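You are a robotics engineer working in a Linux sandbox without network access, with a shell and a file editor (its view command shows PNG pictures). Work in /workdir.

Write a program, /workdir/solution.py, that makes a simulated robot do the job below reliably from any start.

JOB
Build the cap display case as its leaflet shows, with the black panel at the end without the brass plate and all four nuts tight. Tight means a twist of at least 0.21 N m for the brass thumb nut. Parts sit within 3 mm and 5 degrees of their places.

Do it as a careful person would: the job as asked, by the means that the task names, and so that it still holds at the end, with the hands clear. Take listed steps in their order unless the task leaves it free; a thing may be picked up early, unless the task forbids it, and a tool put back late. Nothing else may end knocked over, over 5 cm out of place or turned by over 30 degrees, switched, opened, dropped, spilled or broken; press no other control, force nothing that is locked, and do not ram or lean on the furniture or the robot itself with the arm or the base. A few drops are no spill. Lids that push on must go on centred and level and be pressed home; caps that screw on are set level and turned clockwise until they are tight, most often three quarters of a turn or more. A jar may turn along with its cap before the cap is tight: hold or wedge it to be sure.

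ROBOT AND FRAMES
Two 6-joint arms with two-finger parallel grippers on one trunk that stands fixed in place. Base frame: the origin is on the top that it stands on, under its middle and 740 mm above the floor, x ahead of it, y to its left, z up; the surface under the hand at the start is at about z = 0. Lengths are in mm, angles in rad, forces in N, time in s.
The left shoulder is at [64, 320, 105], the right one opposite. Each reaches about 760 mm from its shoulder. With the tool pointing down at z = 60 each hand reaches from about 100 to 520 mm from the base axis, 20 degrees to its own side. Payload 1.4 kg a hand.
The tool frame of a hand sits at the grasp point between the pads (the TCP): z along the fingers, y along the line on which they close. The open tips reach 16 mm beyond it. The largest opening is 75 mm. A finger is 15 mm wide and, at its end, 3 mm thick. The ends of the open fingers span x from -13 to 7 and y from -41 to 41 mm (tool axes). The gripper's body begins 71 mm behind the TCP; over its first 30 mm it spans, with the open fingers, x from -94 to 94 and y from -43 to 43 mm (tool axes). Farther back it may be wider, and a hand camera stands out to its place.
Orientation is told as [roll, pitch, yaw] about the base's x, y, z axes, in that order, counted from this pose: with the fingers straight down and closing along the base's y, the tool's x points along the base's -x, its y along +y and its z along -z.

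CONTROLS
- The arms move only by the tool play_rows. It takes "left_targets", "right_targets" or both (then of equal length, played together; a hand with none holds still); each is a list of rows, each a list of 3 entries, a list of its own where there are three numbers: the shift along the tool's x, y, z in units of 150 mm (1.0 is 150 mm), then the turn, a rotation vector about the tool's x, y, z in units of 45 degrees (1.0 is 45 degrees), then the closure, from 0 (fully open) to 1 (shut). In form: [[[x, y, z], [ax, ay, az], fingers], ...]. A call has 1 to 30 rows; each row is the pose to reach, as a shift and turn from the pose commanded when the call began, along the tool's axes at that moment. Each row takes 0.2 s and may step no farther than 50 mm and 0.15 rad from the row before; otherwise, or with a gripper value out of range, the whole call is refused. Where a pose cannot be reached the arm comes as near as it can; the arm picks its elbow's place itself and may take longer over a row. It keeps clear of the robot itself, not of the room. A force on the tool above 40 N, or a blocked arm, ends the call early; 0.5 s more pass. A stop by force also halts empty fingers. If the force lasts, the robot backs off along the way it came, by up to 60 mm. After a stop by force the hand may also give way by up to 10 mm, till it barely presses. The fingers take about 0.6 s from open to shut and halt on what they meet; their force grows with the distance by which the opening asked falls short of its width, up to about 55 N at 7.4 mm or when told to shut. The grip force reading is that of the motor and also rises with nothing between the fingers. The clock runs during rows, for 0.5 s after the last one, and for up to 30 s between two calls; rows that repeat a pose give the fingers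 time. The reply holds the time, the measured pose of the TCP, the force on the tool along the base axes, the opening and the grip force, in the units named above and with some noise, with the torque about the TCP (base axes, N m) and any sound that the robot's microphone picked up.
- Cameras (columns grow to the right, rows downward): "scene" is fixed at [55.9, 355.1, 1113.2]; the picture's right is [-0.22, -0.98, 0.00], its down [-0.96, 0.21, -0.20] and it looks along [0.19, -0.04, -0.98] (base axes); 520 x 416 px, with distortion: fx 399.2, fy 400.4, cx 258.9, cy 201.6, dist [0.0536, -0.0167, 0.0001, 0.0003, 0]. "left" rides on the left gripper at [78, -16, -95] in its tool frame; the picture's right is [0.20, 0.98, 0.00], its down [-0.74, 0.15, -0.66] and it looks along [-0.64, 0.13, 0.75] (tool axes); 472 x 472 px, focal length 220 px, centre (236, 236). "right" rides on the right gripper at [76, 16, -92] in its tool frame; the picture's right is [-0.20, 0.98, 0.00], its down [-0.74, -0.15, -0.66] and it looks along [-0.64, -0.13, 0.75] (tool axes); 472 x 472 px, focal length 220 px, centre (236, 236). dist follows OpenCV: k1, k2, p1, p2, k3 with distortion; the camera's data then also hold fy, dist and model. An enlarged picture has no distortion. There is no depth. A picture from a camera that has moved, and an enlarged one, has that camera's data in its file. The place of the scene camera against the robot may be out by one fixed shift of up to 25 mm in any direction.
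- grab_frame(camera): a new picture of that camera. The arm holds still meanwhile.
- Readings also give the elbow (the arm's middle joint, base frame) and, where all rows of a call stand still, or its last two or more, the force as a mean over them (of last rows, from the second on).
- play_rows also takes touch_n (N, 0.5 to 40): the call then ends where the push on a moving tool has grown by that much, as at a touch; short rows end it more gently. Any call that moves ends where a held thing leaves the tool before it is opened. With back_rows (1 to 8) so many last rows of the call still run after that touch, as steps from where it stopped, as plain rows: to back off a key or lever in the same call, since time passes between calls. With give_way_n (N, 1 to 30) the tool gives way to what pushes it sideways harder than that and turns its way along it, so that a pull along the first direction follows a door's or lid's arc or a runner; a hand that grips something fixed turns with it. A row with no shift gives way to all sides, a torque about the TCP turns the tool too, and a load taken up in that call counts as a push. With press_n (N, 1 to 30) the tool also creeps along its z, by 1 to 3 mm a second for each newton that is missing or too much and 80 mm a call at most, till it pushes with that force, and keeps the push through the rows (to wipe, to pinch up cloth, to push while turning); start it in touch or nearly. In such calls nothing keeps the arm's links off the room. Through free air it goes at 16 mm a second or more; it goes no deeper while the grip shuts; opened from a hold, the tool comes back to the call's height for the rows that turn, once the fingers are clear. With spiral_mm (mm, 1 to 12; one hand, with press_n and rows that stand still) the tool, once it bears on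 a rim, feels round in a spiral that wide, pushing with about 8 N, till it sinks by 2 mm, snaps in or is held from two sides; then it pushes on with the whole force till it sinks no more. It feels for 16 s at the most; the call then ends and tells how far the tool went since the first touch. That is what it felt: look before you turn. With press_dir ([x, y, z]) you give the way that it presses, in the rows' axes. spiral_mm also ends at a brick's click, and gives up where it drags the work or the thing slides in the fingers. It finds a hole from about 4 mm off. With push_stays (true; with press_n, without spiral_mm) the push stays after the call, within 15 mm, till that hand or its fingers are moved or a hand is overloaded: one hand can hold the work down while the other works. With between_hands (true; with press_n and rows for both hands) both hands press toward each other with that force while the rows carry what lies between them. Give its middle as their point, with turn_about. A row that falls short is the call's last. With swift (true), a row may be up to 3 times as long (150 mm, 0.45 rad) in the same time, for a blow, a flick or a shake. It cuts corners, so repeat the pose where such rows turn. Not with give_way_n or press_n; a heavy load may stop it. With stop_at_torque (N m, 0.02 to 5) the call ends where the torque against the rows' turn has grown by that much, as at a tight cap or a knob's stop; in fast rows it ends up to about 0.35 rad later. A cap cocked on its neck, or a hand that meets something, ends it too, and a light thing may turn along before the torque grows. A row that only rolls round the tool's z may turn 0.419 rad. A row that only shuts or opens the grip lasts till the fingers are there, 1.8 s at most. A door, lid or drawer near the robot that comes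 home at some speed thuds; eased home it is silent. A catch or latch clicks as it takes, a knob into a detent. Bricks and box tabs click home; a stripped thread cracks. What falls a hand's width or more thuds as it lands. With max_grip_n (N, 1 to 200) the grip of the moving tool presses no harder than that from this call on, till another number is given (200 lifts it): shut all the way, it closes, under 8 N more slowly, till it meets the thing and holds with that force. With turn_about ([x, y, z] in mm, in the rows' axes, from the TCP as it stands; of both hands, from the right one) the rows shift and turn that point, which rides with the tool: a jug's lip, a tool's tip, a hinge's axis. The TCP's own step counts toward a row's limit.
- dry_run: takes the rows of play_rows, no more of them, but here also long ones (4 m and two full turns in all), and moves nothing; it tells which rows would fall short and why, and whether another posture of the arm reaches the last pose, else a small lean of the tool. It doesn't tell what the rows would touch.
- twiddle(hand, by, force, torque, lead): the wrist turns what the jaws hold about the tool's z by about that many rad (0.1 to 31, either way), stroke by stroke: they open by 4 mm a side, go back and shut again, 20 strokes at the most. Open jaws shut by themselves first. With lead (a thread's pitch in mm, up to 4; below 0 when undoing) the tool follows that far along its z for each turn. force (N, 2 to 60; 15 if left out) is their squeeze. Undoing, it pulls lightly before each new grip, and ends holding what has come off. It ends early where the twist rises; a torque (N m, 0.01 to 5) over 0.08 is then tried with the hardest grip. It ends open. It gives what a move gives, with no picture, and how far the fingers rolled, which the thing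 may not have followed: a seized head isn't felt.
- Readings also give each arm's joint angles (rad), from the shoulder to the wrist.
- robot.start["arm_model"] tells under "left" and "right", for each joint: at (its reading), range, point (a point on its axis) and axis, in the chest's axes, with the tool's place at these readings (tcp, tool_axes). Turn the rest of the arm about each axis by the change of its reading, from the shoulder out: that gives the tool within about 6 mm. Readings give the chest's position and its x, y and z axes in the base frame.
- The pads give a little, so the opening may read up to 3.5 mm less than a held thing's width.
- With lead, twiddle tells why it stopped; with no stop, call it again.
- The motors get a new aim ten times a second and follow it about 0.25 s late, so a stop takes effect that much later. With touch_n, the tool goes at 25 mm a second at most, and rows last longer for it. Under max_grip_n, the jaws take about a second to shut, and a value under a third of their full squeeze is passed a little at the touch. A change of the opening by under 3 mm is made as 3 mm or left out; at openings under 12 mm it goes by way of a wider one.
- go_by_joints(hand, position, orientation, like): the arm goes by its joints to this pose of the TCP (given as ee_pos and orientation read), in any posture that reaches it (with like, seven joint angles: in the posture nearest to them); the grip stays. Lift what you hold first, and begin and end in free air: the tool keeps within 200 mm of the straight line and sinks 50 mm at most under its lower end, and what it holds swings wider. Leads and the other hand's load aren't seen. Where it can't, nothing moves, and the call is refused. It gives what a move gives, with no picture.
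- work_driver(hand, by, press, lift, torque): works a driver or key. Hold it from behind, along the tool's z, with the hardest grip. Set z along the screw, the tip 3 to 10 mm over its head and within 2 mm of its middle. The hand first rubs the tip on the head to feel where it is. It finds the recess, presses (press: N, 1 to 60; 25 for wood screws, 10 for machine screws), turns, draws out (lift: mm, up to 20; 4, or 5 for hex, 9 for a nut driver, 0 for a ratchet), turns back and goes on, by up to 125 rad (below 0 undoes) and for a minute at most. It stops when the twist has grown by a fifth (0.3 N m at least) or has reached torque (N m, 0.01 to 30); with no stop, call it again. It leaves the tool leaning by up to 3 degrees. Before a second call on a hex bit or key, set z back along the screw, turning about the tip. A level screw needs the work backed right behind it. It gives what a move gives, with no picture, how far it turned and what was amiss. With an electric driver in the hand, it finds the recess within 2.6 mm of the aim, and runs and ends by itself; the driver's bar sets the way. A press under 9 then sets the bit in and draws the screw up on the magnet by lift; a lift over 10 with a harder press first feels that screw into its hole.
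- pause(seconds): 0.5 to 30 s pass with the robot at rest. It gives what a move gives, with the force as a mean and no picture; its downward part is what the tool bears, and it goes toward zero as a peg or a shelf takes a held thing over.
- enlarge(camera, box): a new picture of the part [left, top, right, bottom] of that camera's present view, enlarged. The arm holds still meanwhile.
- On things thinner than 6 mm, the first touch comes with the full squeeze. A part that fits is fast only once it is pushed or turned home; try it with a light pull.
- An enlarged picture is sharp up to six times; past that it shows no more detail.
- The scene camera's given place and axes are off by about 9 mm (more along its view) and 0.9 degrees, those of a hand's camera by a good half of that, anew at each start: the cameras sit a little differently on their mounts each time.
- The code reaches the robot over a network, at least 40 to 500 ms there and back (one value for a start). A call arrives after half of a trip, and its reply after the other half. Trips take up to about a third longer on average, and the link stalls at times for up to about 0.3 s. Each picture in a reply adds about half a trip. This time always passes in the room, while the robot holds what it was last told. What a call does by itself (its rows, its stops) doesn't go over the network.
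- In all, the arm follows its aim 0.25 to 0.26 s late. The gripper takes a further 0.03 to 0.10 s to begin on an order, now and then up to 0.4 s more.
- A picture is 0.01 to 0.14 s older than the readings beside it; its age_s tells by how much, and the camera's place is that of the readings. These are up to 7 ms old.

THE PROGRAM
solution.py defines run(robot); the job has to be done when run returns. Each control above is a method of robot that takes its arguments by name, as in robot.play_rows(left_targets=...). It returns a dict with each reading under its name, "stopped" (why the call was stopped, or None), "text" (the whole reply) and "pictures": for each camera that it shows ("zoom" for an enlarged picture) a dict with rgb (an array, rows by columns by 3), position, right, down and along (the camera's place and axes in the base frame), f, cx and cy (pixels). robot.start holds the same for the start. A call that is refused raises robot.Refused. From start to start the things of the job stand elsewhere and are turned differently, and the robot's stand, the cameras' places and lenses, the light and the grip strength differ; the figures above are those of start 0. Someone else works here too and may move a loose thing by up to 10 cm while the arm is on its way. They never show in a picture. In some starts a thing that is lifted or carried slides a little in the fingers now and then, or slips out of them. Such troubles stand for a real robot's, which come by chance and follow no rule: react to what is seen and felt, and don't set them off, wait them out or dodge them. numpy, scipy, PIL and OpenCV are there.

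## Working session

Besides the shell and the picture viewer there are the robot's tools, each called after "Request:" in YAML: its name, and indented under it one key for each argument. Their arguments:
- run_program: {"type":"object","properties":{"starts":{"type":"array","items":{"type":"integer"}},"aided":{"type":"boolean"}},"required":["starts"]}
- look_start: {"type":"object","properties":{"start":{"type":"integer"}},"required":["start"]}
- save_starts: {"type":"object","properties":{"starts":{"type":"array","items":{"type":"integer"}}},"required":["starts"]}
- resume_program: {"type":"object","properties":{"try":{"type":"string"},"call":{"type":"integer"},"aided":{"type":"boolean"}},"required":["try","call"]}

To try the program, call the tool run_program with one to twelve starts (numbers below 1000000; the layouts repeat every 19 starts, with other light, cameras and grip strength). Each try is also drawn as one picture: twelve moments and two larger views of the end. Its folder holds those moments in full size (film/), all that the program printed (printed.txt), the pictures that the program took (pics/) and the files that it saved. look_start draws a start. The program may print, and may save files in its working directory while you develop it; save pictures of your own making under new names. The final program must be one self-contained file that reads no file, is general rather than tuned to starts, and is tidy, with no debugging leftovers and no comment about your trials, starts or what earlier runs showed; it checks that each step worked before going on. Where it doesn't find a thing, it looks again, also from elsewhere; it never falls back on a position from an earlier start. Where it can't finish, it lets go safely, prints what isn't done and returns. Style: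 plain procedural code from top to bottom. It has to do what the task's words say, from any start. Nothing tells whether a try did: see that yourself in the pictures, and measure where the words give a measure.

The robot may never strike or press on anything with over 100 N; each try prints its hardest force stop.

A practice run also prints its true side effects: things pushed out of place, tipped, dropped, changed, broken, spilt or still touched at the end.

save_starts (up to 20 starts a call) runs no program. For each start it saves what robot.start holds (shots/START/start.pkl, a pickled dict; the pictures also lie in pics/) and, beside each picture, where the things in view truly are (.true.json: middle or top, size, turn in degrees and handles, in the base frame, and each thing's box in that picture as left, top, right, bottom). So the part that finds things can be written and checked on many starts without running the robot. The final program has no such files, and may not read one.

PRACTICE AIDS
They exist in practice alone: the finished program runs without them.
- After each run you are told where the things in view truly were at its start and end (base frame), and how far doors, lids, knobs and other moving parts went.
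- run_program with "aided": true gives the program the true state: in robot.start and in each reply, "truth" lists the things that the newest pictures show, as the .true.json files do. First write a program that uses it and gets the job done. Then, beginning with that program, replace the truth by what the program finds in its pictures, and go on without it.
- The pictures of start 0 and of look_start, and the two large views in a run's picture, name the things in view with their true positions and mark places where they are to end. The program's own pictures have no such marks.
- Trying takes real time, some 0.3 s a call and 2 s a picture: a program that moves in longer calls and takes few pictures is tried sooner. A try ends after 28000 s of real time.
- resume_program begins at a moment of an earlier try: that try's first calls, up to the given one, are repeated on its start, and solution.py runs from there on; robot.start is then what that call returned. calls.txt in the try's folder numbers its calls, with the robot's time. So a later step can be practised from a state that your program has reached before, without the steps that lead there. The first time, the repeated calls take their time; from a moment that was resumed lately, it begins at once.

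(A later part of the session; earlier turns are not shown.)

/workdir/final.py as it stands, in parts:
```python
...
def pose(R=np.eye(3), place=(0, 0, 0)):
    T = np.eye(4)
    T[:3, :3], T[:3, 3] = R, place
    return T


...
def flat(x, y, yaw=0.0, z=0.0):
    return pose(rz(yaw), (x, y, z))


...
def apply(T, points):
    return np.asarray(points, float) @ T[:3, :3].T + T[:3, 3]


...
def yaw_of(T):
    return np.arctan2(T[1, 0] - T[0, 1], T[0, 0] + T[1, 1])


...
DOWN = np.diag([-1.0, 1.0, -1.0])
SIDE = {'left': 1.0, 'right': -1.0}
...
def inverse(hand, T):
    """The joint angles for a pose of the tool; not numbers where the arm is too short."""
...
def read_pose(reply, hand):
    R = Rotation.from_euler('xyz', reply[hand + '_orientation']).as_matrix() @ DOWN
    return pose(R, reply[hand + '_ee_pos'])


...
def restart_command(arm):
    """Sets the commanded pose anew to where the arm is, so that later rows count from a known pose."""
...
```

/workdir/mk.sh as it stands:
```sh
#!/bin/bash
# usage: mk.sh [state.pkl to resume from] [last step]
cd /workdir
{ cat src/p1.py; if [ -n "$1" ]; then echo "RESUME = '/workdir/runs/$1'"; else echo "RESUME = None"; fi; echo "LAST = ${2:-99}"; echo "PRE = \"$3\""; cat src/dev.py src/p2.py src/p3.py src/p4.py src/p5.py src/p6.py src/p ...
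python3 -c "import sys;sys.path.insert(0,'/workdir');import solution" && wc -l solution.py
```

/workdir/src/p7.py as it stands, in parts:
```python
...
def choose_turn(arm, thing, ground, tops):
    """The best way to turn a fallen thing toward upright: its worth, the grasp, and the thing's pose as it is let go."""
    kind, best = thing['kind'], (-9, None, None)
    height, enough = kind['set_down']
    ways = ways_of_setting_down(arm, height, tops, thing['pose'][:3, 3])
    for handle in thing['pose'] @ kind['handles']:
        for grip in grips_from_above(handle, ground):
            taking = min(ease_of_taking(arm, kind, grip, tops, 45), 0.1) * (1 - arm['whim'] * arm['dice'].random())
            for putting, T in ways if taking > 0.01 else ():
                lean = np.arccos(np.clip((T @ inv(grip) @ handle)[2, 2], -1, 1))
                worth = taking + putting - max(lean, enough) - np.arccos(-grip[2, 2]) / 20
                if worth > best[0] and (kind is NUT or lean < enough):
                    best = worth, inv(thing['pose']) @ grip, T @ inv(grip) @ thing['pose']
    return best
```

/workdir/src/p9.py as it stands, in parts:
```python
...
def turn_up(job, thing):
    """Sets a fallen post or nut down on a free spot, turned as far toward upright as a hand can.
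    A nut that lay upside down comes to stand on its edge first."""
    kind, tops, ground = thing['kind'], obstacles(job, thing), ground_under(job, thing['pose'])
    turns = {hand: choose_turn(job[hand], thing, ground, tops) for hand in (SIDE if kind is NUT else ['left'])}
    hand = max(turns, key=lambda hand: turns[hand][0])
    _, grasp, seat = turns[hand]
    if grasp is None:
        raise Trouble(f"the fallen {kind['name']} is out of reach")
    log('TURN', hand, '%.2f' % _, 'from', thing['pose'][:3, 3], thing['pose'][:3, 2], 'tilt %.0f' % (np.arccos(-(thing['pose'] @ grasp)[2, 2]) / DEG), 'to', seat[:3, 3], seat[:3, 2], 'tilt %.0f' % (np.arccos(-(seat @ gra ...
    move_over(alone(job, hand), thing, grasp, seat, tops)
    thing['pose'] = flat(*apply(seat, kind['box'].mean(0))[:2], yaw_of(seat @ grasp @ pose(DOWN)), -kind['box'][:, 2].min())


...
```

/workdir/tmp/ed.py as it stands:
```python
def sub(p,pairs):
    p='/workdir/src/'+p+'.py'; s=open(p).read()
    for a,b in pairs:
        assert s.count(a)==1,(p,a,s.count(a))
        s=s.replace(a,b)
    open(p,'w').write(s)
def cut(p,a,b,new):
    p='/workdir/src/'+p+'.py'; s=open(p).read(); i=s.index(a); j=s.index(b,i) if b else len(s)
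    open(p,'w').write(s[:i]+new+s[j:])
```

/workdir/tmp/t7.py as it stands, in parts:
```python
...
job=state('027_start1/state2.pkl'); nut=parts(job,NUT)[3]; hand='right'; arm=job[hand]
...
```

```bash
cd /workdir; grep -v "^\S* lower" runs/038_start43/out.txt | cut -c1-200
```

```text
[795] collar 0.60
[795] locate nut [292.1 -93.7   3.2] d [ 0.  -0.  -0.1] [-0.3  0.7  0.2] yaw -3.0 lean [-0. -0.] agree 0.80 
[804] collar 0.62
[804] locate nut [296.4  -0.9   2.7] d [ 0. -0. -0.] [ 1.3  0.6 -0.3] yaw 3.4 lean [-0. -0.] agree 0.78 
[813] collar 1.04
[813] locate nut [413.  -92.4  18.6] d [-179.9    4.9   -0. ] [ 1.   2.3 15.6] yaw -85.2 lean [-0.1 -0.1] agree 0.83 
[822] collar 1.02
[822] locate nut [416.6   0.9  19. ] d [180.    3.8   0. ] [ 4.   0.9 16.2] yaw -50.4 lean [-0.1 -0.1] agree 0.86 
[822] STEP 3 sliding the lid aside
[822] TURN right -1.53 from [412.96 -92.41  18.59] [-0. -0. -1.] tilt 35 to [ 426.12 -255.03   18.19] [ 0.98  0.12 -0.17] tilt 45
[828] hover nut [413.6 -91.9  18.6] d [-0. -0.  0.] [ 0.8 -0.4 -0. ] yaw -85.3 lean [-0.1 -0.1] agree 0.66 
[831] gripped 25.0 [ 0.14  0.3   0.27  1.03 -0.21  0.65]
[832] lifted [-1.22  1.16 -3.75] [ 0.6 -1.  -1.5] 25.0
[832] low way
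[851] collar 0.58
[851] locate nut [291.5 -93.4   4.3] d [-0. -0. -0.] [-0.6  0.2  1.4] yaw -3.0 lean [-0.  0.] agree 0.73 
[851] collar 0.58
[851] locate nut [291.5 -93.4   4.3] d [-0. -0.  0.] [-0.2  0.7  1.4] yaw -3.0 lean [-0.  0.] agree 0.73 
[860] collar 0.60
[860] locate nut [295.1  -0.7   3. ] d [-0. -0. -1.] [-1.3  0.3  0. ] yaw 2.4 lean [-0.  0.] agree 0.77 
[870] collar 0.77
[870] locate nut [ 436.3 -255.8    3.3] d [ 0.   0.  -0.1] [ 3.1 -2.   3.3] yaw 6.9 lean [ 0. -0.] agree 0.44 
[870] collar 0.75
[870] locate nut [ 436.5 -255.8    3.1] d [ 0.   0.  -0.1] [0.  0.8 3.1] yaw 6.9 lean [ 0. -0.] agree 0.46 
[879] collar 0.83
[879] locate nut [ 436.3 -255.9    3.3] d [ 0.   0.  -0.3] [-0.3 -0.1  0.2] yaw 6.6 lean [ 0. -0.] agree 0.36 
[879] locate nut [ 423.5 -257.5   14.1] d [ 0.9 90.  -0.9] [-11.1   0.5  14.1] yaw 5.9 lean [57.   5.9] agree 0.61 
[888] collar 1.03
[888] locate nut [418.   -0.5  18.3] d [ 0.   0.  -0.3] [1.7 1.  0.7] yaw -46.9 lean [-0.1 -0.1] agree 0.65 
[888] collar 1.15
[888] locate nut [406.3  -3.6  37.7] d [-179.7  -10.3   -0. ] [-0.2  2.9 18.8] yaw -124.2 lean [0. 0.] agree 0.35 
[888] TURN right -0.45 from [ 423.5  -257.48   14.09] [0.99 0.1  0.  ] tilt 5 to [ 419.53 -255.86   12.77] [0.64 0.08 0.77] tilt 45
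[894] hover nut [ 423.2 -256.4   14.1] d [ 0.3  0.  -0. ] [-0.   1.1 -0.2] yaw 5.6 lean [57.   5.6] agree 0.91 
[899] gripped 25.2 [ 0.09  0.29 -0.07  0.67  0.29  1.36]
[900] lifted [-0.3   0.55 -3.42] [ 0.  -0.2 -1. ] 25.2
[900] low way
[920] collar 0.59
[920] locate nut [291.7 -93.9   4.7] d [ 0.  -0.   0.1] [ 0.2 -0.5  1.7] yaw -2.9 lean [-0. -0.] agree 0.97 
[929] collar 0.60
[929] locate nut [296.9  -0.1   0.2] d [ 0.  -0.  -2.8] [ 1.8  0.5 -2.8] yaw -0.4 lean [-0. -0.] agree 0.86 
[939] locate nut [ 425.8 -251.2   16.1] d [ 113.7   24.8 -113.7] [ 2.3  3.8 16.1] yaw -148.4 lean [-48.8 -30. ] agree 0.39 
[939] collar 0.58
[939] locate nut [ 415.3 -257.2    1. ] d [-0.  -0.  -1.8] [-0.3  0.6  1. ] yaw 5.2 lean [-0.  0.] agree 0.92 
[949] collar 1.03
[949] locate nut [417.   -0.2  19. ] d [-0.   0.   2.7] [-1.1 -0.1 -0.7] yaw -41.2 lean [-0.1 -0.1] agree 0.82 
[949] TURN right -1.53 from [416.99  -0.19  18.97] [-0. -0. -1.] tilt 35 to [ 306.64 -269.7    18.25] [ 0.98  0.12 -0.17] tilt 45
[955] hover nut [417.7   0.8  19. ] d [-0. -0.  0.] [ 0.5 -1.2 -0. ] yaw -41.3 lean [-0.1 -0.1] agree 0.66 
[958] gripped 26.5 [-0.14  0.08  0.12  0.79  0.6  -0.01]
[959] lifted [-1.77  0.13 -6.37] [-0.1 -0.2 -1.4] 26.5
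[959] low way
[979] collar 0.58
[979] locate nut [292.6 -93.3   2. ] d [ 0.  -0.  -0.1] [ 0.9  0.7 -1. ] yaw -3.0 lean [-0. -0.] agree 0.78 
[989] collar 0.60
[989] locate nut [294.2  -0.8   4.5] d [-0.  -0.  -2.3] [-2.7 -0.7  1.5] yaw -2.7 lean [-0.  0.] agree 0.74 
[989] collar 0.60
[989] locate nut [294.2  -0.8   4.5] d [-0.  -0.   2.2] [-0.3 -0.3  1.5] yaw 1.8 lean [-0.  0.] agree 0.74 
[998] collar 0.58
[998] locate nut [ 414.6 -256.7    1.2] d [-0.  -0.  -0.1] [-0.6  0.5  1.2] yaw 5.1 lean [-0.  0.] agree 0.83 
[1008] locate nut [ 305.3 -265.2   12. ] d [-2. 90.  2.] [-7.6  4.7 12. ] yaw 9.6 lean [56.5  9.5] agree 0.85 
[1008] TURN right -0.28 from [ 305.34 -265.17   11.99] [ 0.99  0.17 -0.  ] tilt 15 to [ 304.1  -270.03    9.95] [0.5  0.06 0.87] tilt 45
[1013] hover nut [ 304.5 -265.6   14.5] d [-0.4  0.  -0. ] [-2.5 -0.3 -0.9] yaw 10.0 lean [56.4  9.9] agree 0.89 
[1018] gripped 25.2 [-0.05  0.21 -0.29 -0.06  0.12  1.03]
[1019] lifted [-0.19 -0.3  -2.96] [ 1.   0.1 -1.8] 25.2
[1019] low way
[1039] collar 0.60
[1039] locate nut [291.3 -93.4   4.9] d [ 0.  -0.  -0.1] [-1.2 -0.2  1.9] yaw -3.1 lean [-0. -0.] agree 0.75 
[1039] collar 0.60
[1039] locate nut [291.3 -93.4   4.9] d [ 0.  -0.  -0.1] [-0.9  0.3  1.9] yaw -3.1 lean [-0. -0.] agree 0.75 
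[1049] collar 0.58
[1049] locate nut [294.9  -1.1   4.7] d [ 0.  -0.   3.3] [ 0.7 -0.3  1.8] yaw 0.7 lean [-0. -0.] agree 0.95 
[1059] collar 0.58
[1059] locate nut [ 415.2 -257.3   -0.1] d [ 0.  -0.   0.1] [ 0.5 -0.7 -0.1] yaw 5.2 lean [-0. -0.] agree 0.89 
[1069] collar 0.62
[1069] locate nut [ 301.5 -270.6    1.2] d [ 0.  -0.   0.1] [-6.1 -0.2  1.2] yaw 7.1 lean [ 0. -0.] agree 0.92 
[1074] hover nut [ 415.8 -256.4    0. ] d [ 0.  0. -0.] [0.7 0.9 0. ] yaw 5.2 lean [ 0. -0.] agree 0.93 
[1080] gripped 26.5 [ 0.03  0.01 -0.2  -0.63 -0.2   1.72]
[1081] lifted [-1.82  0.19 -4.2 ] [-0.2  0.4 -1.2] 26.5
[1081] low way
[1095] hover nut [ 302.6 -270.7    0.1] d [-0. -0.  0.] [ 1.  -0.3  0.1] yaw 7.1 lean [-0. -0.] agree 0.92 
[1098] gripped 25.2 [ 0.4   0.04  0.24  0.59 -1.01  1.  ]
[1099] lifted [-1.43 -0.75 -1.44] [-0.6 -0.4 -1.4] 25.2
[1099] low way
[1114] hover lid [352.7 -47.3  -0.4] d [ 0. -0. -0.] [ 0.2 -0.3 -0.2] yaw 0.0 lean [0.1 0.1] agree 0.90 
[1117] gripped 27.0 [0.04 0.41 0.18 0.76 0.2  2.26]
[1142] locate lid [ 354.3 -167.9   -0.7] d [ 0.  -0.  -0.3] [-2.5 -4.5 -0.7] yaw 8.7 lean [-0. -0.] agree 0.95 
[1142] CHECKPOINT 4 real 292 s
```

```bash
cd /workdir; grep -n "CHECKPOINT\|TROUBLE\|STOPPED" runs/035_start55/out.txt; ./mk.sh 035_start55/state7.pkl 7
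```

```text
10:[188] CHECKPOINT 1 real 145 s
49:[484] CHECKPOINT 2 real 397 s
79:[563] CHECKPOINT 3 real 480 s
85:[608] CHECKPOINT 4 real 528 s
109:[752] CHECKPOINT 5 real 647 s
129:[801] CHECKPOINT 6 real 696 s
162:[864] CHECKPOINT 7 real 769 s
168:[879] STOPPED play_rows stopped in row 17 (left hand): the held thing left the tool; the commanded pose is now the measured one
171:[880] TROUBLE the arm was stopped in row 17 (left hand): the held thing left the tool; the commanded pose is now the measured one
252:[1213] TROUBLE the post is not to be seen
332:[1544] TROUBLE the post is not to be seen
2180 solution.py
```

Request:
resume_program:
  try: "035_start55"
  call: 864

```text
start 55: the program ran to its end; ended at 1713 s after 157 calls; force stops 0; side effects: none; picture: runs/039_start55/film.png
truly, at the start (base frame, mm): case plinth middle [323.0, 311.0, 79.0], turned -92.0 degrees; slotted post middle [95.0, 590.0, 76.0], turned -84.0 degrees; slotted post middle [159.0, 597.0, 76.0], turned -84.0 degrees; slotted post middle [102.0, 527.0, 76.0], turned -84.0 degrees; slotted post middle [166.0, 534.0, 76.0], turned -84.0 degrees; short panel middle [379.0, 479.0, 68.0], turned 3.0 degrees; back panel middle [377.0, 517.0, 68.0], turned 3.0 degrees; long panel middle [375.0, 555.0, 68.0], turned 3.0 degrees; long panel middle [373.0, 593.0, 68.0], turned 3.0 degrees; cap block middle [507.0, 716.0, 41.0], turned 77.0 degrees; case lid middle [355.0, 45.0, 14.0], turned -90.0 degrees; brass thumb nut middle [122.0, -93.0, 7.0], turned 86.0 degrees; brass thumb nut middle [322.0, -164.0, 7.0], turned 165.0 degrees; brass thumb nut middle [297.0, -219.0, 7.0], turned -137.0 degrees; brass thumb nut middle [380.0, -187.0, 7.0], turned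 31.0 degrees; button tin middle [388.0, -325.0, 13.0], turned -90.0 degrees
truly, at the end (base frame, mm): case plinth middle [322.0, 98.0, 79.0], turned -76.0 degrees; slotted post middle [157.0, 158.0, 80.0], turned 104.0 degrees; slotted post middle [159.0, 597.0, 76.0], turned -84.0 degrees; slotted post middle [488.0, 38.0, 80.0], turned 105.0 degrees; short panel middle [379.0, 479.0, 68.0], turned 3.0 degrees; back panel middle [377.0, 517.0, 68.0], turned 3.0 degrees; long panel middle [375.0, 555.0, 68.0], turned 3.0 degrees; long panel middle [373.0, 593.0, 68.0], turned 3.0 degrees; cap block middle [356.0, 105.0, 65.0], turned 92.0 degrees; case lid middle [372.0, -167.0, 14.0], turned -83.0 degrees; brass thumb nut middle [429.0, -114.0, 10.0], turned 72.0 degrees; brass thumb nut middle [317.0, -221.0, 10.0], turned 163.0 degrees; brass thumb nut middle [437.0, -210.0, 10.0], turned 167.0 degrees; brass thumb nut middle [307.0, -128.0, 10.0], turned -155.0 degrees; cotton reel middle [295.0, -400.0, 21.0], turned 90.0 degrees; cotton reel middle [235.0, -400.0, 21.0], turned 90.0 degrees
calls 1021 real 687
```

```bash
cd /workdir; grep -v "^\S* lower" runs/039_start55/out.txt | cut -c1-200
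```

```text
[864] STEP 7 post 2
[864] grasp post 0.09 tilt 36 [  0.   0. -44.]
[871] hover post [ 95.  523.8 140.8] d [-0.1 -0.1  1.1] [-0.6  0.7  0. ] yaw 7.1 lean [ 0.1 -0.2] agree 0.83 
[874] gripped 21.7 [-0.23 -0.07 -0.43 -0.45  0.25 -1.25]
[875] lifted [-0.7   0.58 -1.85] [ 0.5 -0.4 -1.5] 21.7
[877] STOPPED play_rows stopped in row 17 (left hand): the held thing left the tool; the commanded pose is now the measured one
[877] NOTE heard thud
[878] AGAIN the arm was stopped in row 17 (left hand): the held thing left the tool; the commanded pose is now the measured one
[878] TROUBLE the arm was stopped in row 17 (left hand): the held thing left the tool; the commanded pose is now the measured one
[895] locate plinth [309.8  91.5   0.1] d [-0.  -0.  -0.2] [-0.8 -0.6  0.1] yaw 13.1 lean [-0.  0.] agree 0.67 
[906] locate post [208.7 437.6 140.5] d [ 0.2  0.1 -4. ] [-0.6 -0.3  0.5] yaw -46.1 lean [-0.  -0.2] agree 0.26 
[906] pattern 0.02
[906] locate post [204.8 448.4 138. ] d [ 0.4  0.5 -1.1] [-1.2  0.2 -2. ] yaw -43.2 lean [ 0.1 -0.6] agree 0.41 
[906] pattern 0.32
[916] locate post [152.4 593.1 141.7] d [-0.1  0.  -0.6] [-0.6  0.2  0.2] yaw 5.8 lean [ 0.  -0.2] agree 0.85 
[916] pattern 1.17
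[926] locate post [ 89.3 586.1 142.1] d [ 0.2 -0.3  0.1] [ 0.3 -0.9  2.1] yaw 5.8 lean [ 0.  -0.4] agree 0.89 
[926] pattern 1.04
[926] SURVEY post 10 [ 79.36 339.36 307.47 567.47  -0.73] (0, -12, 12)
[957] locate post [194.5 457.  128.1] d [ 0.3  0.2 -3.2] [-0.2  0.8  0.1] yaw -30.3 lean [ 0.1 -0.4] agree 0.92 
[957] pattern 1.27
[958] grasp post 0.09 tilt 36 [  0.   0. -44.]
[963] hover post [ 89.2 586.5 141.6] d [0.  0.2 0.6] [-0.1  0.3 -0.5] yaw 6.4 lean [ 0.3 -0.4] agree 0.78 
[969] gripped 21.7 [-0.2   0.1  -0.13  0.42  1.04  1.29]
[970] lifted [ 0.85 -0.67 -0.83] [ 0.4  0.5 -1.5] 21.7
[977] case_left plinth [310.5  91.5   0.9] d [-0.   0.1  0.1] [ 0.7 -0.1  0.9] yaw 13.2 lean [0.1 0.1] agree 0.61 
[980] case_right plinth [308.9  93.6  -0.2] d [-0.  -0.1  0.2] [-0.4  2.2 -0.2] yaw 13.3 lean [-0.1  0. ] agree 0.85 
[980] held post [143.5 152.8 313. ] d [-0.4 -0.5  0.7] [1.1 0.7 0.7] yaw -166.7 lean [ 0.5 -0.1] agree 0.85 
[985] case_left plinth [311.4  92.5   1.4] d [-0.1  0.   0.2] [1.8 0.6 1.4] yaw 13.3 lean [0.  0.1] agree 0.59 
[988] case_right plinth [309.   93.6  -0.2] d [-0.  -0.1  0.2] [-0.4  2.2 -0.2] yaw 13.3 lean [-0.1  0. ] agree 0.86 
[988] held post [144.9 152.4 294.2] d [-2.  -0.2 -0.5] [0.2 3.  0.1] yaw -167.5 lean [ 0.1 -1.6] agree 0.87 
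[995] STIR 1 [141.39]
[999] STIR 1 [100.12]
[1003] case_left plinth [310.   91.8   0.3] d [-0.   0.1 -0. ] [0.3 0.2 0.3] yaw 13.1 lean [0.1 0. ] agree 0.53 
[1006] case_right plinth [309.3  93.6  -0.2] d [-0.1  0.1  0.1] [ 0.   2.1 -0.2] yaw 13.2 lean [0.  0.1] agree 0.78 
[1006] held post [145.8 152.7 239. ] d [-0.7  0.2 -0.1] [-0.9 -1.  -0.3] yaw -167.5 lean [ 0.8 -0.7] agree 0.90 
[1006] half way 1.4
[1006] pivot 0.0
[1008] pivot 16.0
[1013] DOWN
[1018] case_left plinth [311.7  92.8   0.6] d [-0.   0.1  0.1] [2.1 0.9 0.6] yaw 13.2 lean [0.1 0. ] agree 0.64 
[1018] confirm post [144.2 153.3 143.3] d [0.2 0.1 0.2] [ 1.3  0.3 -0.7] yaw -166.7 lean [-0.1  0.2] agree 0.86 
[1018] CHECKPOINT 8 real 684 s
```

View /workdir/runs/039_start55/film.png

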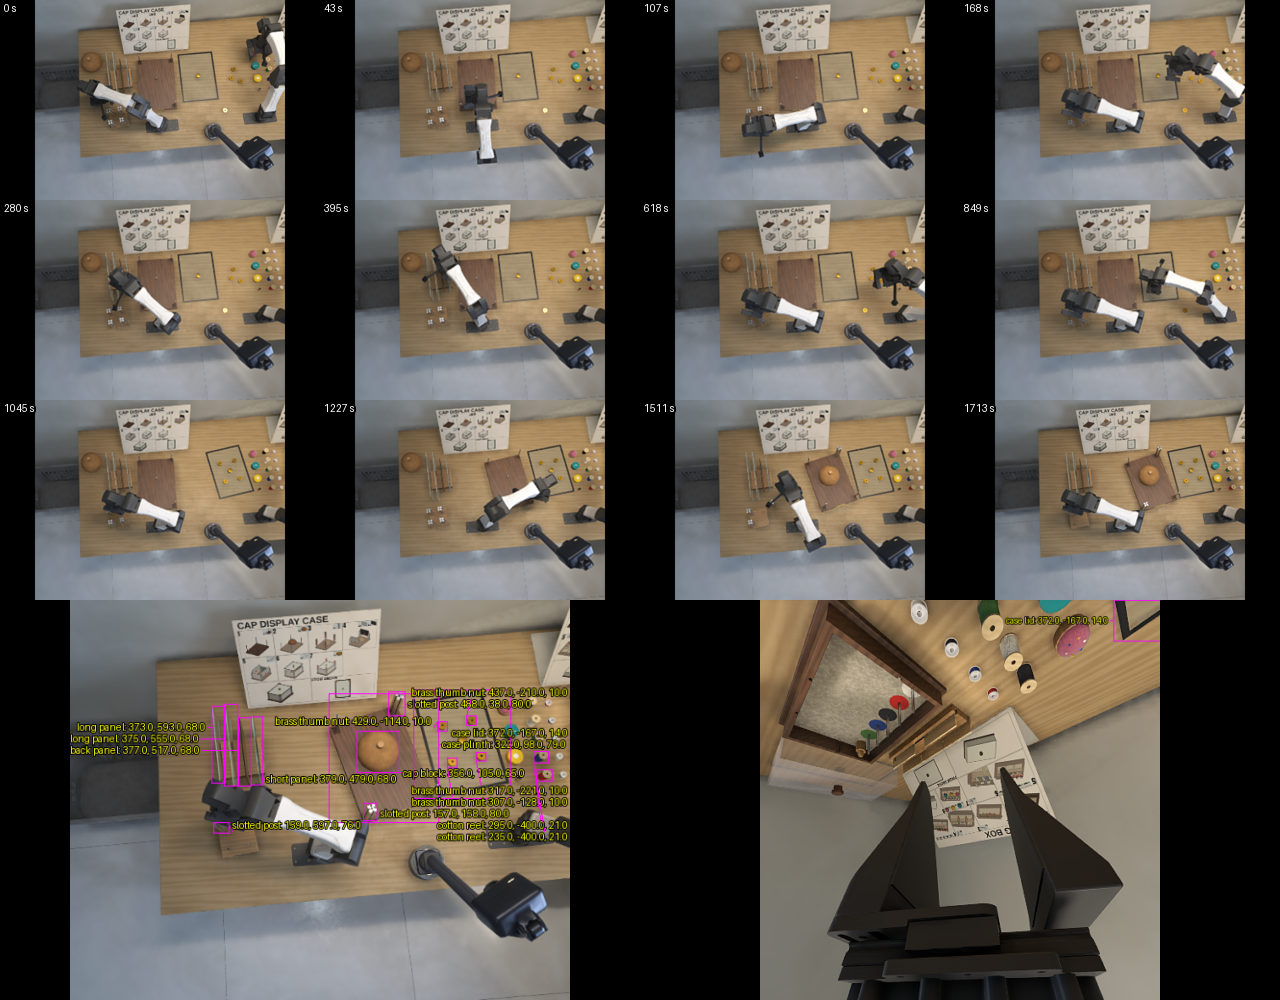

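```bash
cd /workdir; sed -n 162,180p runs/035_start55/out.txt | cut -c1-200; sed -n 876,886p runs/035_start55/calls.txt
cat >> src/dev.py <<'E'
def resync(job, robot):
    for h in SIDE:
        a = job[h]; a['q'] = inverse(h, read_pose(robot.start, h)); a['width'] = robot.start[h + '_gripper_width']
        a['grip'] = 1.0 if a['width'] < 3 else float(np.clip(1 - a['width'] / 75.5, 0, 1))
        restart_command(a)
E
```

```text
[864] CHECKPOINT 7 real 769 s
[864] STEP 7 post 2
[864] grasp post 0.09 tilt 36 [  0.   0. -44.]
[871] hover post [ 95.1 523.8 140.8] d [-0.1 -0.1  1.2] [-0.5  0.8  0. ] yaw 7.2 lean [ 0.  -0.2] agree 0.85 
[876] gripped 21.7 [ 0.24  0.04 -0.11  0.63 -0.43 -0.36]
[877] lifted [ 0.11  0.67 -2.94] [-0.6 -0.5 -2.8] 21.7
[879] STOPPED play_rows stopped in row 17 (left hand): the held thing left the tool; the commanded pose is now the measured one
[879] NOTE heard thud
[880] AGAIN the arm was stopped in row 17 (left hand): the held thing left the tool; the commanded pose is now the measured one
[880] TROUBLE the arm was stopped in row 17 (left hand): the held thing left the tool; the commanded pose is now the measured one
[897] locate plinth [310.3  92.2   0.1] d [-0.1 -0.   0.2] [-0.1  0.   0.1] yaw 13.5 lean [-0.1  0.1] agree 0.65 
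[897] locate plinth [310.3  92.2   0.1] d [-0.1 -0.   0.2] [-4.6  7.2  0.1] yaw 13.5 lean [-0.1  0.1] agree 0.65 
[907] locate post [211.2 432.  141.2] d [-0.2 -0.1 -1.3] [ 1.9 -1.8  1.2] yaw -44.6 lean [0.1 0.2] agree 0.27 
[907] pattern -0.02
[907] locate post [205.5 441.9 139.8] d [ 0.2 -0.1  5.8] [-1.1  0.4 -0.2] yaw -37.6 lean [-0.2 -0.1] agree 0.24 
[907] pattern 0.27
[917] locate post [152.4 593.2 141.4] d [-0.1  0.  -0.4] [-0.5  0.3 -0.1] yaw 5.9 lean [ 0.1 -0.2] agree 0.86 
[917] pattern 1.22
[927] locate post [ 89.5 585.9 142. ] d [ 0.2 -0.3  0.2] [ 0.4 -1.2  2. ] yaw 5.9 lean [ 0.  -0.4] agree 0.88 
876 1451.0 s play_rows
877 1453.4 s play_rows
878 1457.0 s play_rows
879 1460.9 s play_rows
880 1461.9 s go_by_joints
881 1462.9 s play_rows
882 1464.1 s play_rows
883 1465.9 s play_rows
884 1468.1 s play_rows
885 1472.9 s play_rows
886 1479.5 s play_rows
```

```bash
cd /workdir; ./mk.sh 035_start55/state7.pkl 9 "resync(job,robot); clear_hands(job); min(parts(job,POST),key=lambda t:norm(t['pose'][:2,3]-[95,524]))['pose']=flat(209.3,433.8,-43*DEG,140); find_posts(job)"
```

```text
2185 solution.py
```

Request:
resume_program:
  try: "035_start55"
  call: 886

```text
start 55: the program ran to its end; ended at 1992 s after 303 calls; force stops 0; side effects: none; picture: runs/040_start55/film.png
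truly, at the start (base frame, mm): case plinth middle [323.0, 311.0, 79.0], turned -92.0 degrees; slotted post middle [95.0, 590.0, 76.0], turned -84.0 degrees; slotted post middle [159.0, 597.0, 76.0], turned -84.0 degrees; slotted post middle [102.0, 527.0, 76.0], turned -84.0 degrees; slotted post middle [166.0, 534.0, 76.0], turned -84.0 degrees; short panel middle [379.0, 479.0, 68.0], turned 3.0 degrees; back panel middle [377.0, 517.0, 68.0], turned 3.0 degrees; long panel middle [375.0, 555.0, 68.0], turned 3.0 degrees; long panel middle [373.0, 593.0, 68.0], turned 3.0 degrees; cap block middle [507.0, 716.0, 41.0], turned 77.0 degrees; case lid middle [355.0, 45.0, 14.0], turned -90.0 degrees; brass thumb nut middle [122.0, -93.0, 7.0], turned 86.0 degrees; brass thumb nut middle [322.0, -164.0, 7.0], turned 165.0 degrees; brass thumb nut middle [297.0, -219.0, 7.0], turned -137.0 degrees; brass thumb nut middle [380.0, -187.0, 7.0], turned 31.0 degrees; button tin middle [388.0, -325.0, 13.0], turned -90.0 degrees
truly, at the end (base frame, mm): case plinth middle [322.0, 98.0, 79.0], turned -76.0 degrees; slotted post middle [204.0, -32.0, 80.0], turned 103.0 degrees; slotted post middle [441.0, 228.0, 80.0], turned -166.0 degrees; slotted post middle [157.0, 158.0, 80.0], turned -76.0 degrees; slotted post middle [488.0, 38.0, 80.0], turned 105.0 degrees; short panel middle [379.0, 479.0, 68.0], turned 3.0 degrees; back panel middle [377.0, 517.0, 68.0], turned 3.0 degrees; long panel middle [375.0, 555.0, 68.0], turned 3.0 degrees; long panel middle [373.0, 593.0, 68.0], turned 3.0 degrees; cap block middle [356.0, 105.0, 65.0], turned 92.0 degrees; case lid middle [372.0, -167.0, 14.0], turned -83.0 degrees; brass thumb nut middle [429.0, -114.0, 10.0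], turned 72.0 degrees; brass thumb nut middle [317.0, -221.0, 10.0], turned 163.0 degrees; brass thumb nut middle [437.0, -210.0, 10.0], turned 167.0 degrees; brass thumb nut middle [307.0, -128.0, 10.0], turned -155.0 degrees; cotton reel middle [295.0, -400.0, 21.0], turned 90.0 degrees
calls 1167 real 314
```

```bash
cd /workdir; grep -v "^\S* \(lower\|case_\)" runs/040_start55/out.txt | cut -c1-200
```

```text
[878] locate post [208.6 434.3 140.8] d [ 0.4 -0.1 -0.6] [-0.8 -0.1  0.8] yaw -43.6 lean [-0.3 -0.2] agree 0.22 
[878] pattern 0.05
[878] locate post [208.8 446.4 140.6] d [ 0.2 -0.2  4.4] [ 0.8 -1.1  0.6] yaw -1.1 lean [-0.2 -0.1] agree 0.25 
[878] pattern 0.19
[888] locate post [152.7 593.1 141.5] d [-0.1 -0.  -0. ] [-0.3  0.2  0. ] yaw 6.3 lean [-0.  -0.2] agree 0.88 
[888] pattern 1.13
[898] locate post [ 89.4 586.3 142.1] d [-0.1 -0.5 -0.1] [ 0.4 -0.7  2.2] yaw 5.7 lean [-0.2 -0.2] agree 0.94 
[898] pattern 1.23
[898] SURVEY post 10 [ 79.3  339.3  303.8  563.8   -0.75] (0, -12, 12)
[927] locate post [142.6 303.8 152.2] d [ 0.1 -0.2 -0.5] [-0.3 -1.3  0.2] yaw -6.0 lean [-0.2 -0.1] agree 0.22 
[927] pattern 0.33
[927] locate post [137.6 299.9 151.7] d [ 0.1 -0.3  0.2] [-1.  -1.1 -0.3] yaw 24.7 lean [-0.2 -0.2] agree 0.21 
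[927] pattern 0.45
[934] locate post [ 79.3 317.6 152. ] d [0. 0. 0.] [0. 0. 0.] yaw -43.0 lean [0. 0.] agree 0.00 
[934] pattern 0.00
[944] locate post [ 99.  327.8 130. ] d [-0.5  0.6  0.1] [ 1.4 -0.2  2. ] yaw -35.4 lean [0.8 0.1] agree 0.31 
[944] pattern 0.08
[953] locate post [216.3 388.1  11.3] d [-0. -0. -0.] [-0.3 -1.  -0.2] yaw -97.0 lean [ -7.  -56.9] agree 0.86 
[953] STEP 7 post 2
[953] TURN left 0.22 from [216.29 388.13  11.28] [-0.12 -0.99  0.  ] tilt 15 to [342.57 370.45 128.  ] [-0. -0.  1.] tilt 75
[958] hover post [217.2 386.8  11.1] d [ 0.1 -0.   0.1] [0.2 1.  1.2] yaw -97.1 lean [ -7.1 -56.9] agree 0.85 
[961] gripped 21.7 [-0.07  0.11  0.   -0.22 -0.26 -0.05]
[962] lifted [-0.76 -0.18 -0.61] [ 0.1  0.4 -1.3] 21.7
[983] locate post [152.2 593.6 139.9] d [-0.1  0.   0.5] [-0.5  0.5 -1.6] yaw 6.8 lean [-0.  -0.1] agree 0.68 
[983] pattern 1.11
[983] locate post [152.2 593.6 139.8] d [ 0.1 -0.   0.5] [ 0.8  0.3 -1.6] yaw 6.8 lean [-0.  -0.1] agree 0.68 
[983] pattern 1.11
[992] locate post [ 89.3 586.9 140.3] d [0.1 0.3 0.1] [-0.   0.6 -1.9] yaw 5.8 lean [ 0.1 -0.2] agree 0.98 
[992] pattern 1.13
[1002] locate post [343.  370.2 128.1] d [ 0.1 -1.   1.9] [ 0.4 -0.3  0.1] yaw 15.9 lean [-1.  -0.4] agree 0.51 
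[1002] pattern 0.29
[1002] locate post [347.5 371.6 128.1] d [ 0.1 -0.  -0.4] [-0.1 -0.1  0.1] yaw 13.6 lean [-0.  -0.1] agree 0.92 
[1002] pattern 1.10
[1003] grasp post 0.09 tilt 36 [  0.   0. -44.]
[1008] hover post [347.5 371.4 128. ] d [-0.1 -0.1  0.8] [-0.  -0.2 -0.1] yaw 14.3 lean [-0.1 -0.1] agree 0.94 
[1011] gripped 21.7 [-0.11  0.22 -0.05  0.46 -0.07  1.51]
[1012] lifted [ 0.08 -0.06 -2.89] [-0.2  0.6 -1.5] 21.7
[1021] held post [144.3 156.5 308.2] d [-0.4 -0.9  0.9] [-3.2 -0.6 -3.1] yaw -76.1 lean [0.3 0.6] agree 0.86 
[1029] held post [144.8 152.7 294.6] d [-0.1  1.1  0. ] [ 1.8 -0.6  0.2] yaw -77.1 lean [-0.  -1.1] agree 0.88 
[1040] held post [145.4 154.4 238.1] d [ 0.1 -0.1 -0.6] [-0.3 -0.3 -0.5] yaw -77.4 lean [0.3 0.4] agree 0.88 
[1040] half way 1.2
[1040] pivot 0.0
[1042] pivot 16.0
[1047] DOWN
[1052] confirm post [144.8 153.5 143.2] d [ 0.1 -0.3 -0.1] [ 0.4 -1.2 -0.8] yaw -76.8 lean [-0.1  0.2] agree 0.89 
[1052] CHECKPOINT 8 real 184 s
[1052] STEP 8 post 3
[1052] grasp post 0.31 tilt 39 [  0.   0. -44.]
[1059] hover post [152.9 594.4 140. ] d [-0.1  0.   0.5] [0.8 0.7 0.2] yaw 7.3 lean [-0. -0.] agree 0.80 
[1062] gripped 21.7 [-0.28  0.25 -0.18  0.41  0.52  1.03]
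[1063] lifted [-0.69  0.5  -2.61] [ 0.   0.6 -0.9] 21.7
[1072] held post [427.9 219.4 326. ] d [ 0.2 -0.4  0.3] [-0.2 -1.   2.2] yaw -76.6 lean [-0.4  0.4] agree 0.80 
[1082] held post [428.5 219.2 292. ] d [-0.1 -0.1  0.4] [ 0.3 -1.  -1.1] yaw -76.6 lean [0.1 0.2] agree 0.66 
[1093] held post [428.6 218.8 235.9] d [ 0.4  0.2 -0.6] [ 2.6 -2.4  0.7] yaw -77.0 lean [-0.  -0.4] agree 0.65 
[1093] half way 2.0
[1093] pivot 0.0
[1095] pivot 0.0
[1097] DOWN
[1102] confirm post [432.1 220.5 143.4] d [-0.1  0.   0.3] [ 1.   1.8 -0.6] yaw -76.5 lean [ 0.1 -0. ] agree 0.75 
[1102] CHECKPOINT 9 real 242 s
[1102] STEP 9 post 4
[1102] grasp post 0.30 tilt 39 [  0.   0. -44.]
[1108] hover post [ 88.9 587.8 140.3] d [0.  0.1 0.3] [-0.3  0.9  0. ] yaw 6.1 lean [ 0.2 -0.2] agree 0.76 
[1111] gripped 21.7 [ 0.02  0.17  0.26 -0.13  0.25  0.9 ]
[1112] lifted [-1.11 -0.97 -1.05] [-0.8 -0.3 -1.8] 21.7
[1122] held post [189.7 -38.4 323.1] d [-0.2 -0.1  0.3] [ 1.2 -1.   1.7] yaw -166.1 lean [ 0.4 -0.2] agree 0.88 
[1130] held post [189.1 -36.7 292.9] d [ 0.4  0.  -0.2] [ 0.4 -1.5 -0.5] yaw -166.9 lean [-0.1  0.3] agree 0.90 
[1154] held post [191.5 -40.4 232.8] d [-0.5 -0.1  1.2] [-0.4  2.8 -3.2] yaw -165.8 lean [ 0.3 -0.6] agree 0.77 
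[1154] half way 2.5
[1154] pivot 0.0
[1156] pivot 0.0
[1158] DOWN
[1163] confirm post [189.9 -37.5 143.9] d [0.1 0.3 0.2] [ 1.1  0.6 -0.1] yaw -166.6 lean [-0.3  0.1] agree 0.77 
[1163] CHECKPOINT 10 real 310 s
```

```bash
cd /workdir; python3 mkfinal.py; python3 -c "import final"; grep -n "sys\.\|DEV\|log(" final.py
```

```text
LONG 1213 121     """The best way to turn a fallen thing toward upright: i
LONG 1791 124     thing['pose'] = flat(*apply(seat, kind['box'].mean(0))[:
unused top: []
2052 lines
611:        image = np.log(cv2.GaussianBlur(picture['rgb'].astype(np.float32), (0, 0), 0.7) + 4) @ np.float32(tint)
862:    redness = np.log(cv2.GaussianBlur(picture['rgb'].astype(np.float32), (0, 0), 1.6) + 4) @ np.float32(PLINTH['tint'])
```

```bash
cd /workdir/tmp; python3 - <<'E'
from ed import *
sub('p7',[('''"""The best way to turn a fallen thing toward upright: its worth, the grasp, and the thing's pose as it is let go."""''','''"""The best way to turn a fallen thing toward upright: its worth, the grasp, and its pose as it is let go."""''')])
sub('p9',[("""    thing['pose'] = flat(*apply(seat, kind['box'].mean(0))[:2], yaw_of(seat @ grasp @ pose(DOWN)), -kind['box'][:, 2].min())
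""","""    x, y, _ = apply(seat, kind['box'].mean(0))
    thing['pose'] = flat(x, y, yaw_of(seat @ grasp @ pose(DOWN)), -kind['box'][:, 2].min())
""")])
E
cd ..; python3 mkfinal.py; cp -r src src_old6; ./mk.sh; df -h /workdir | tail -1; du -sh runs
```

```text
unused top: []
2053 lines
2186 solution.py
/dev/vda        252G   19G   63G  23% /
17G	runs
```

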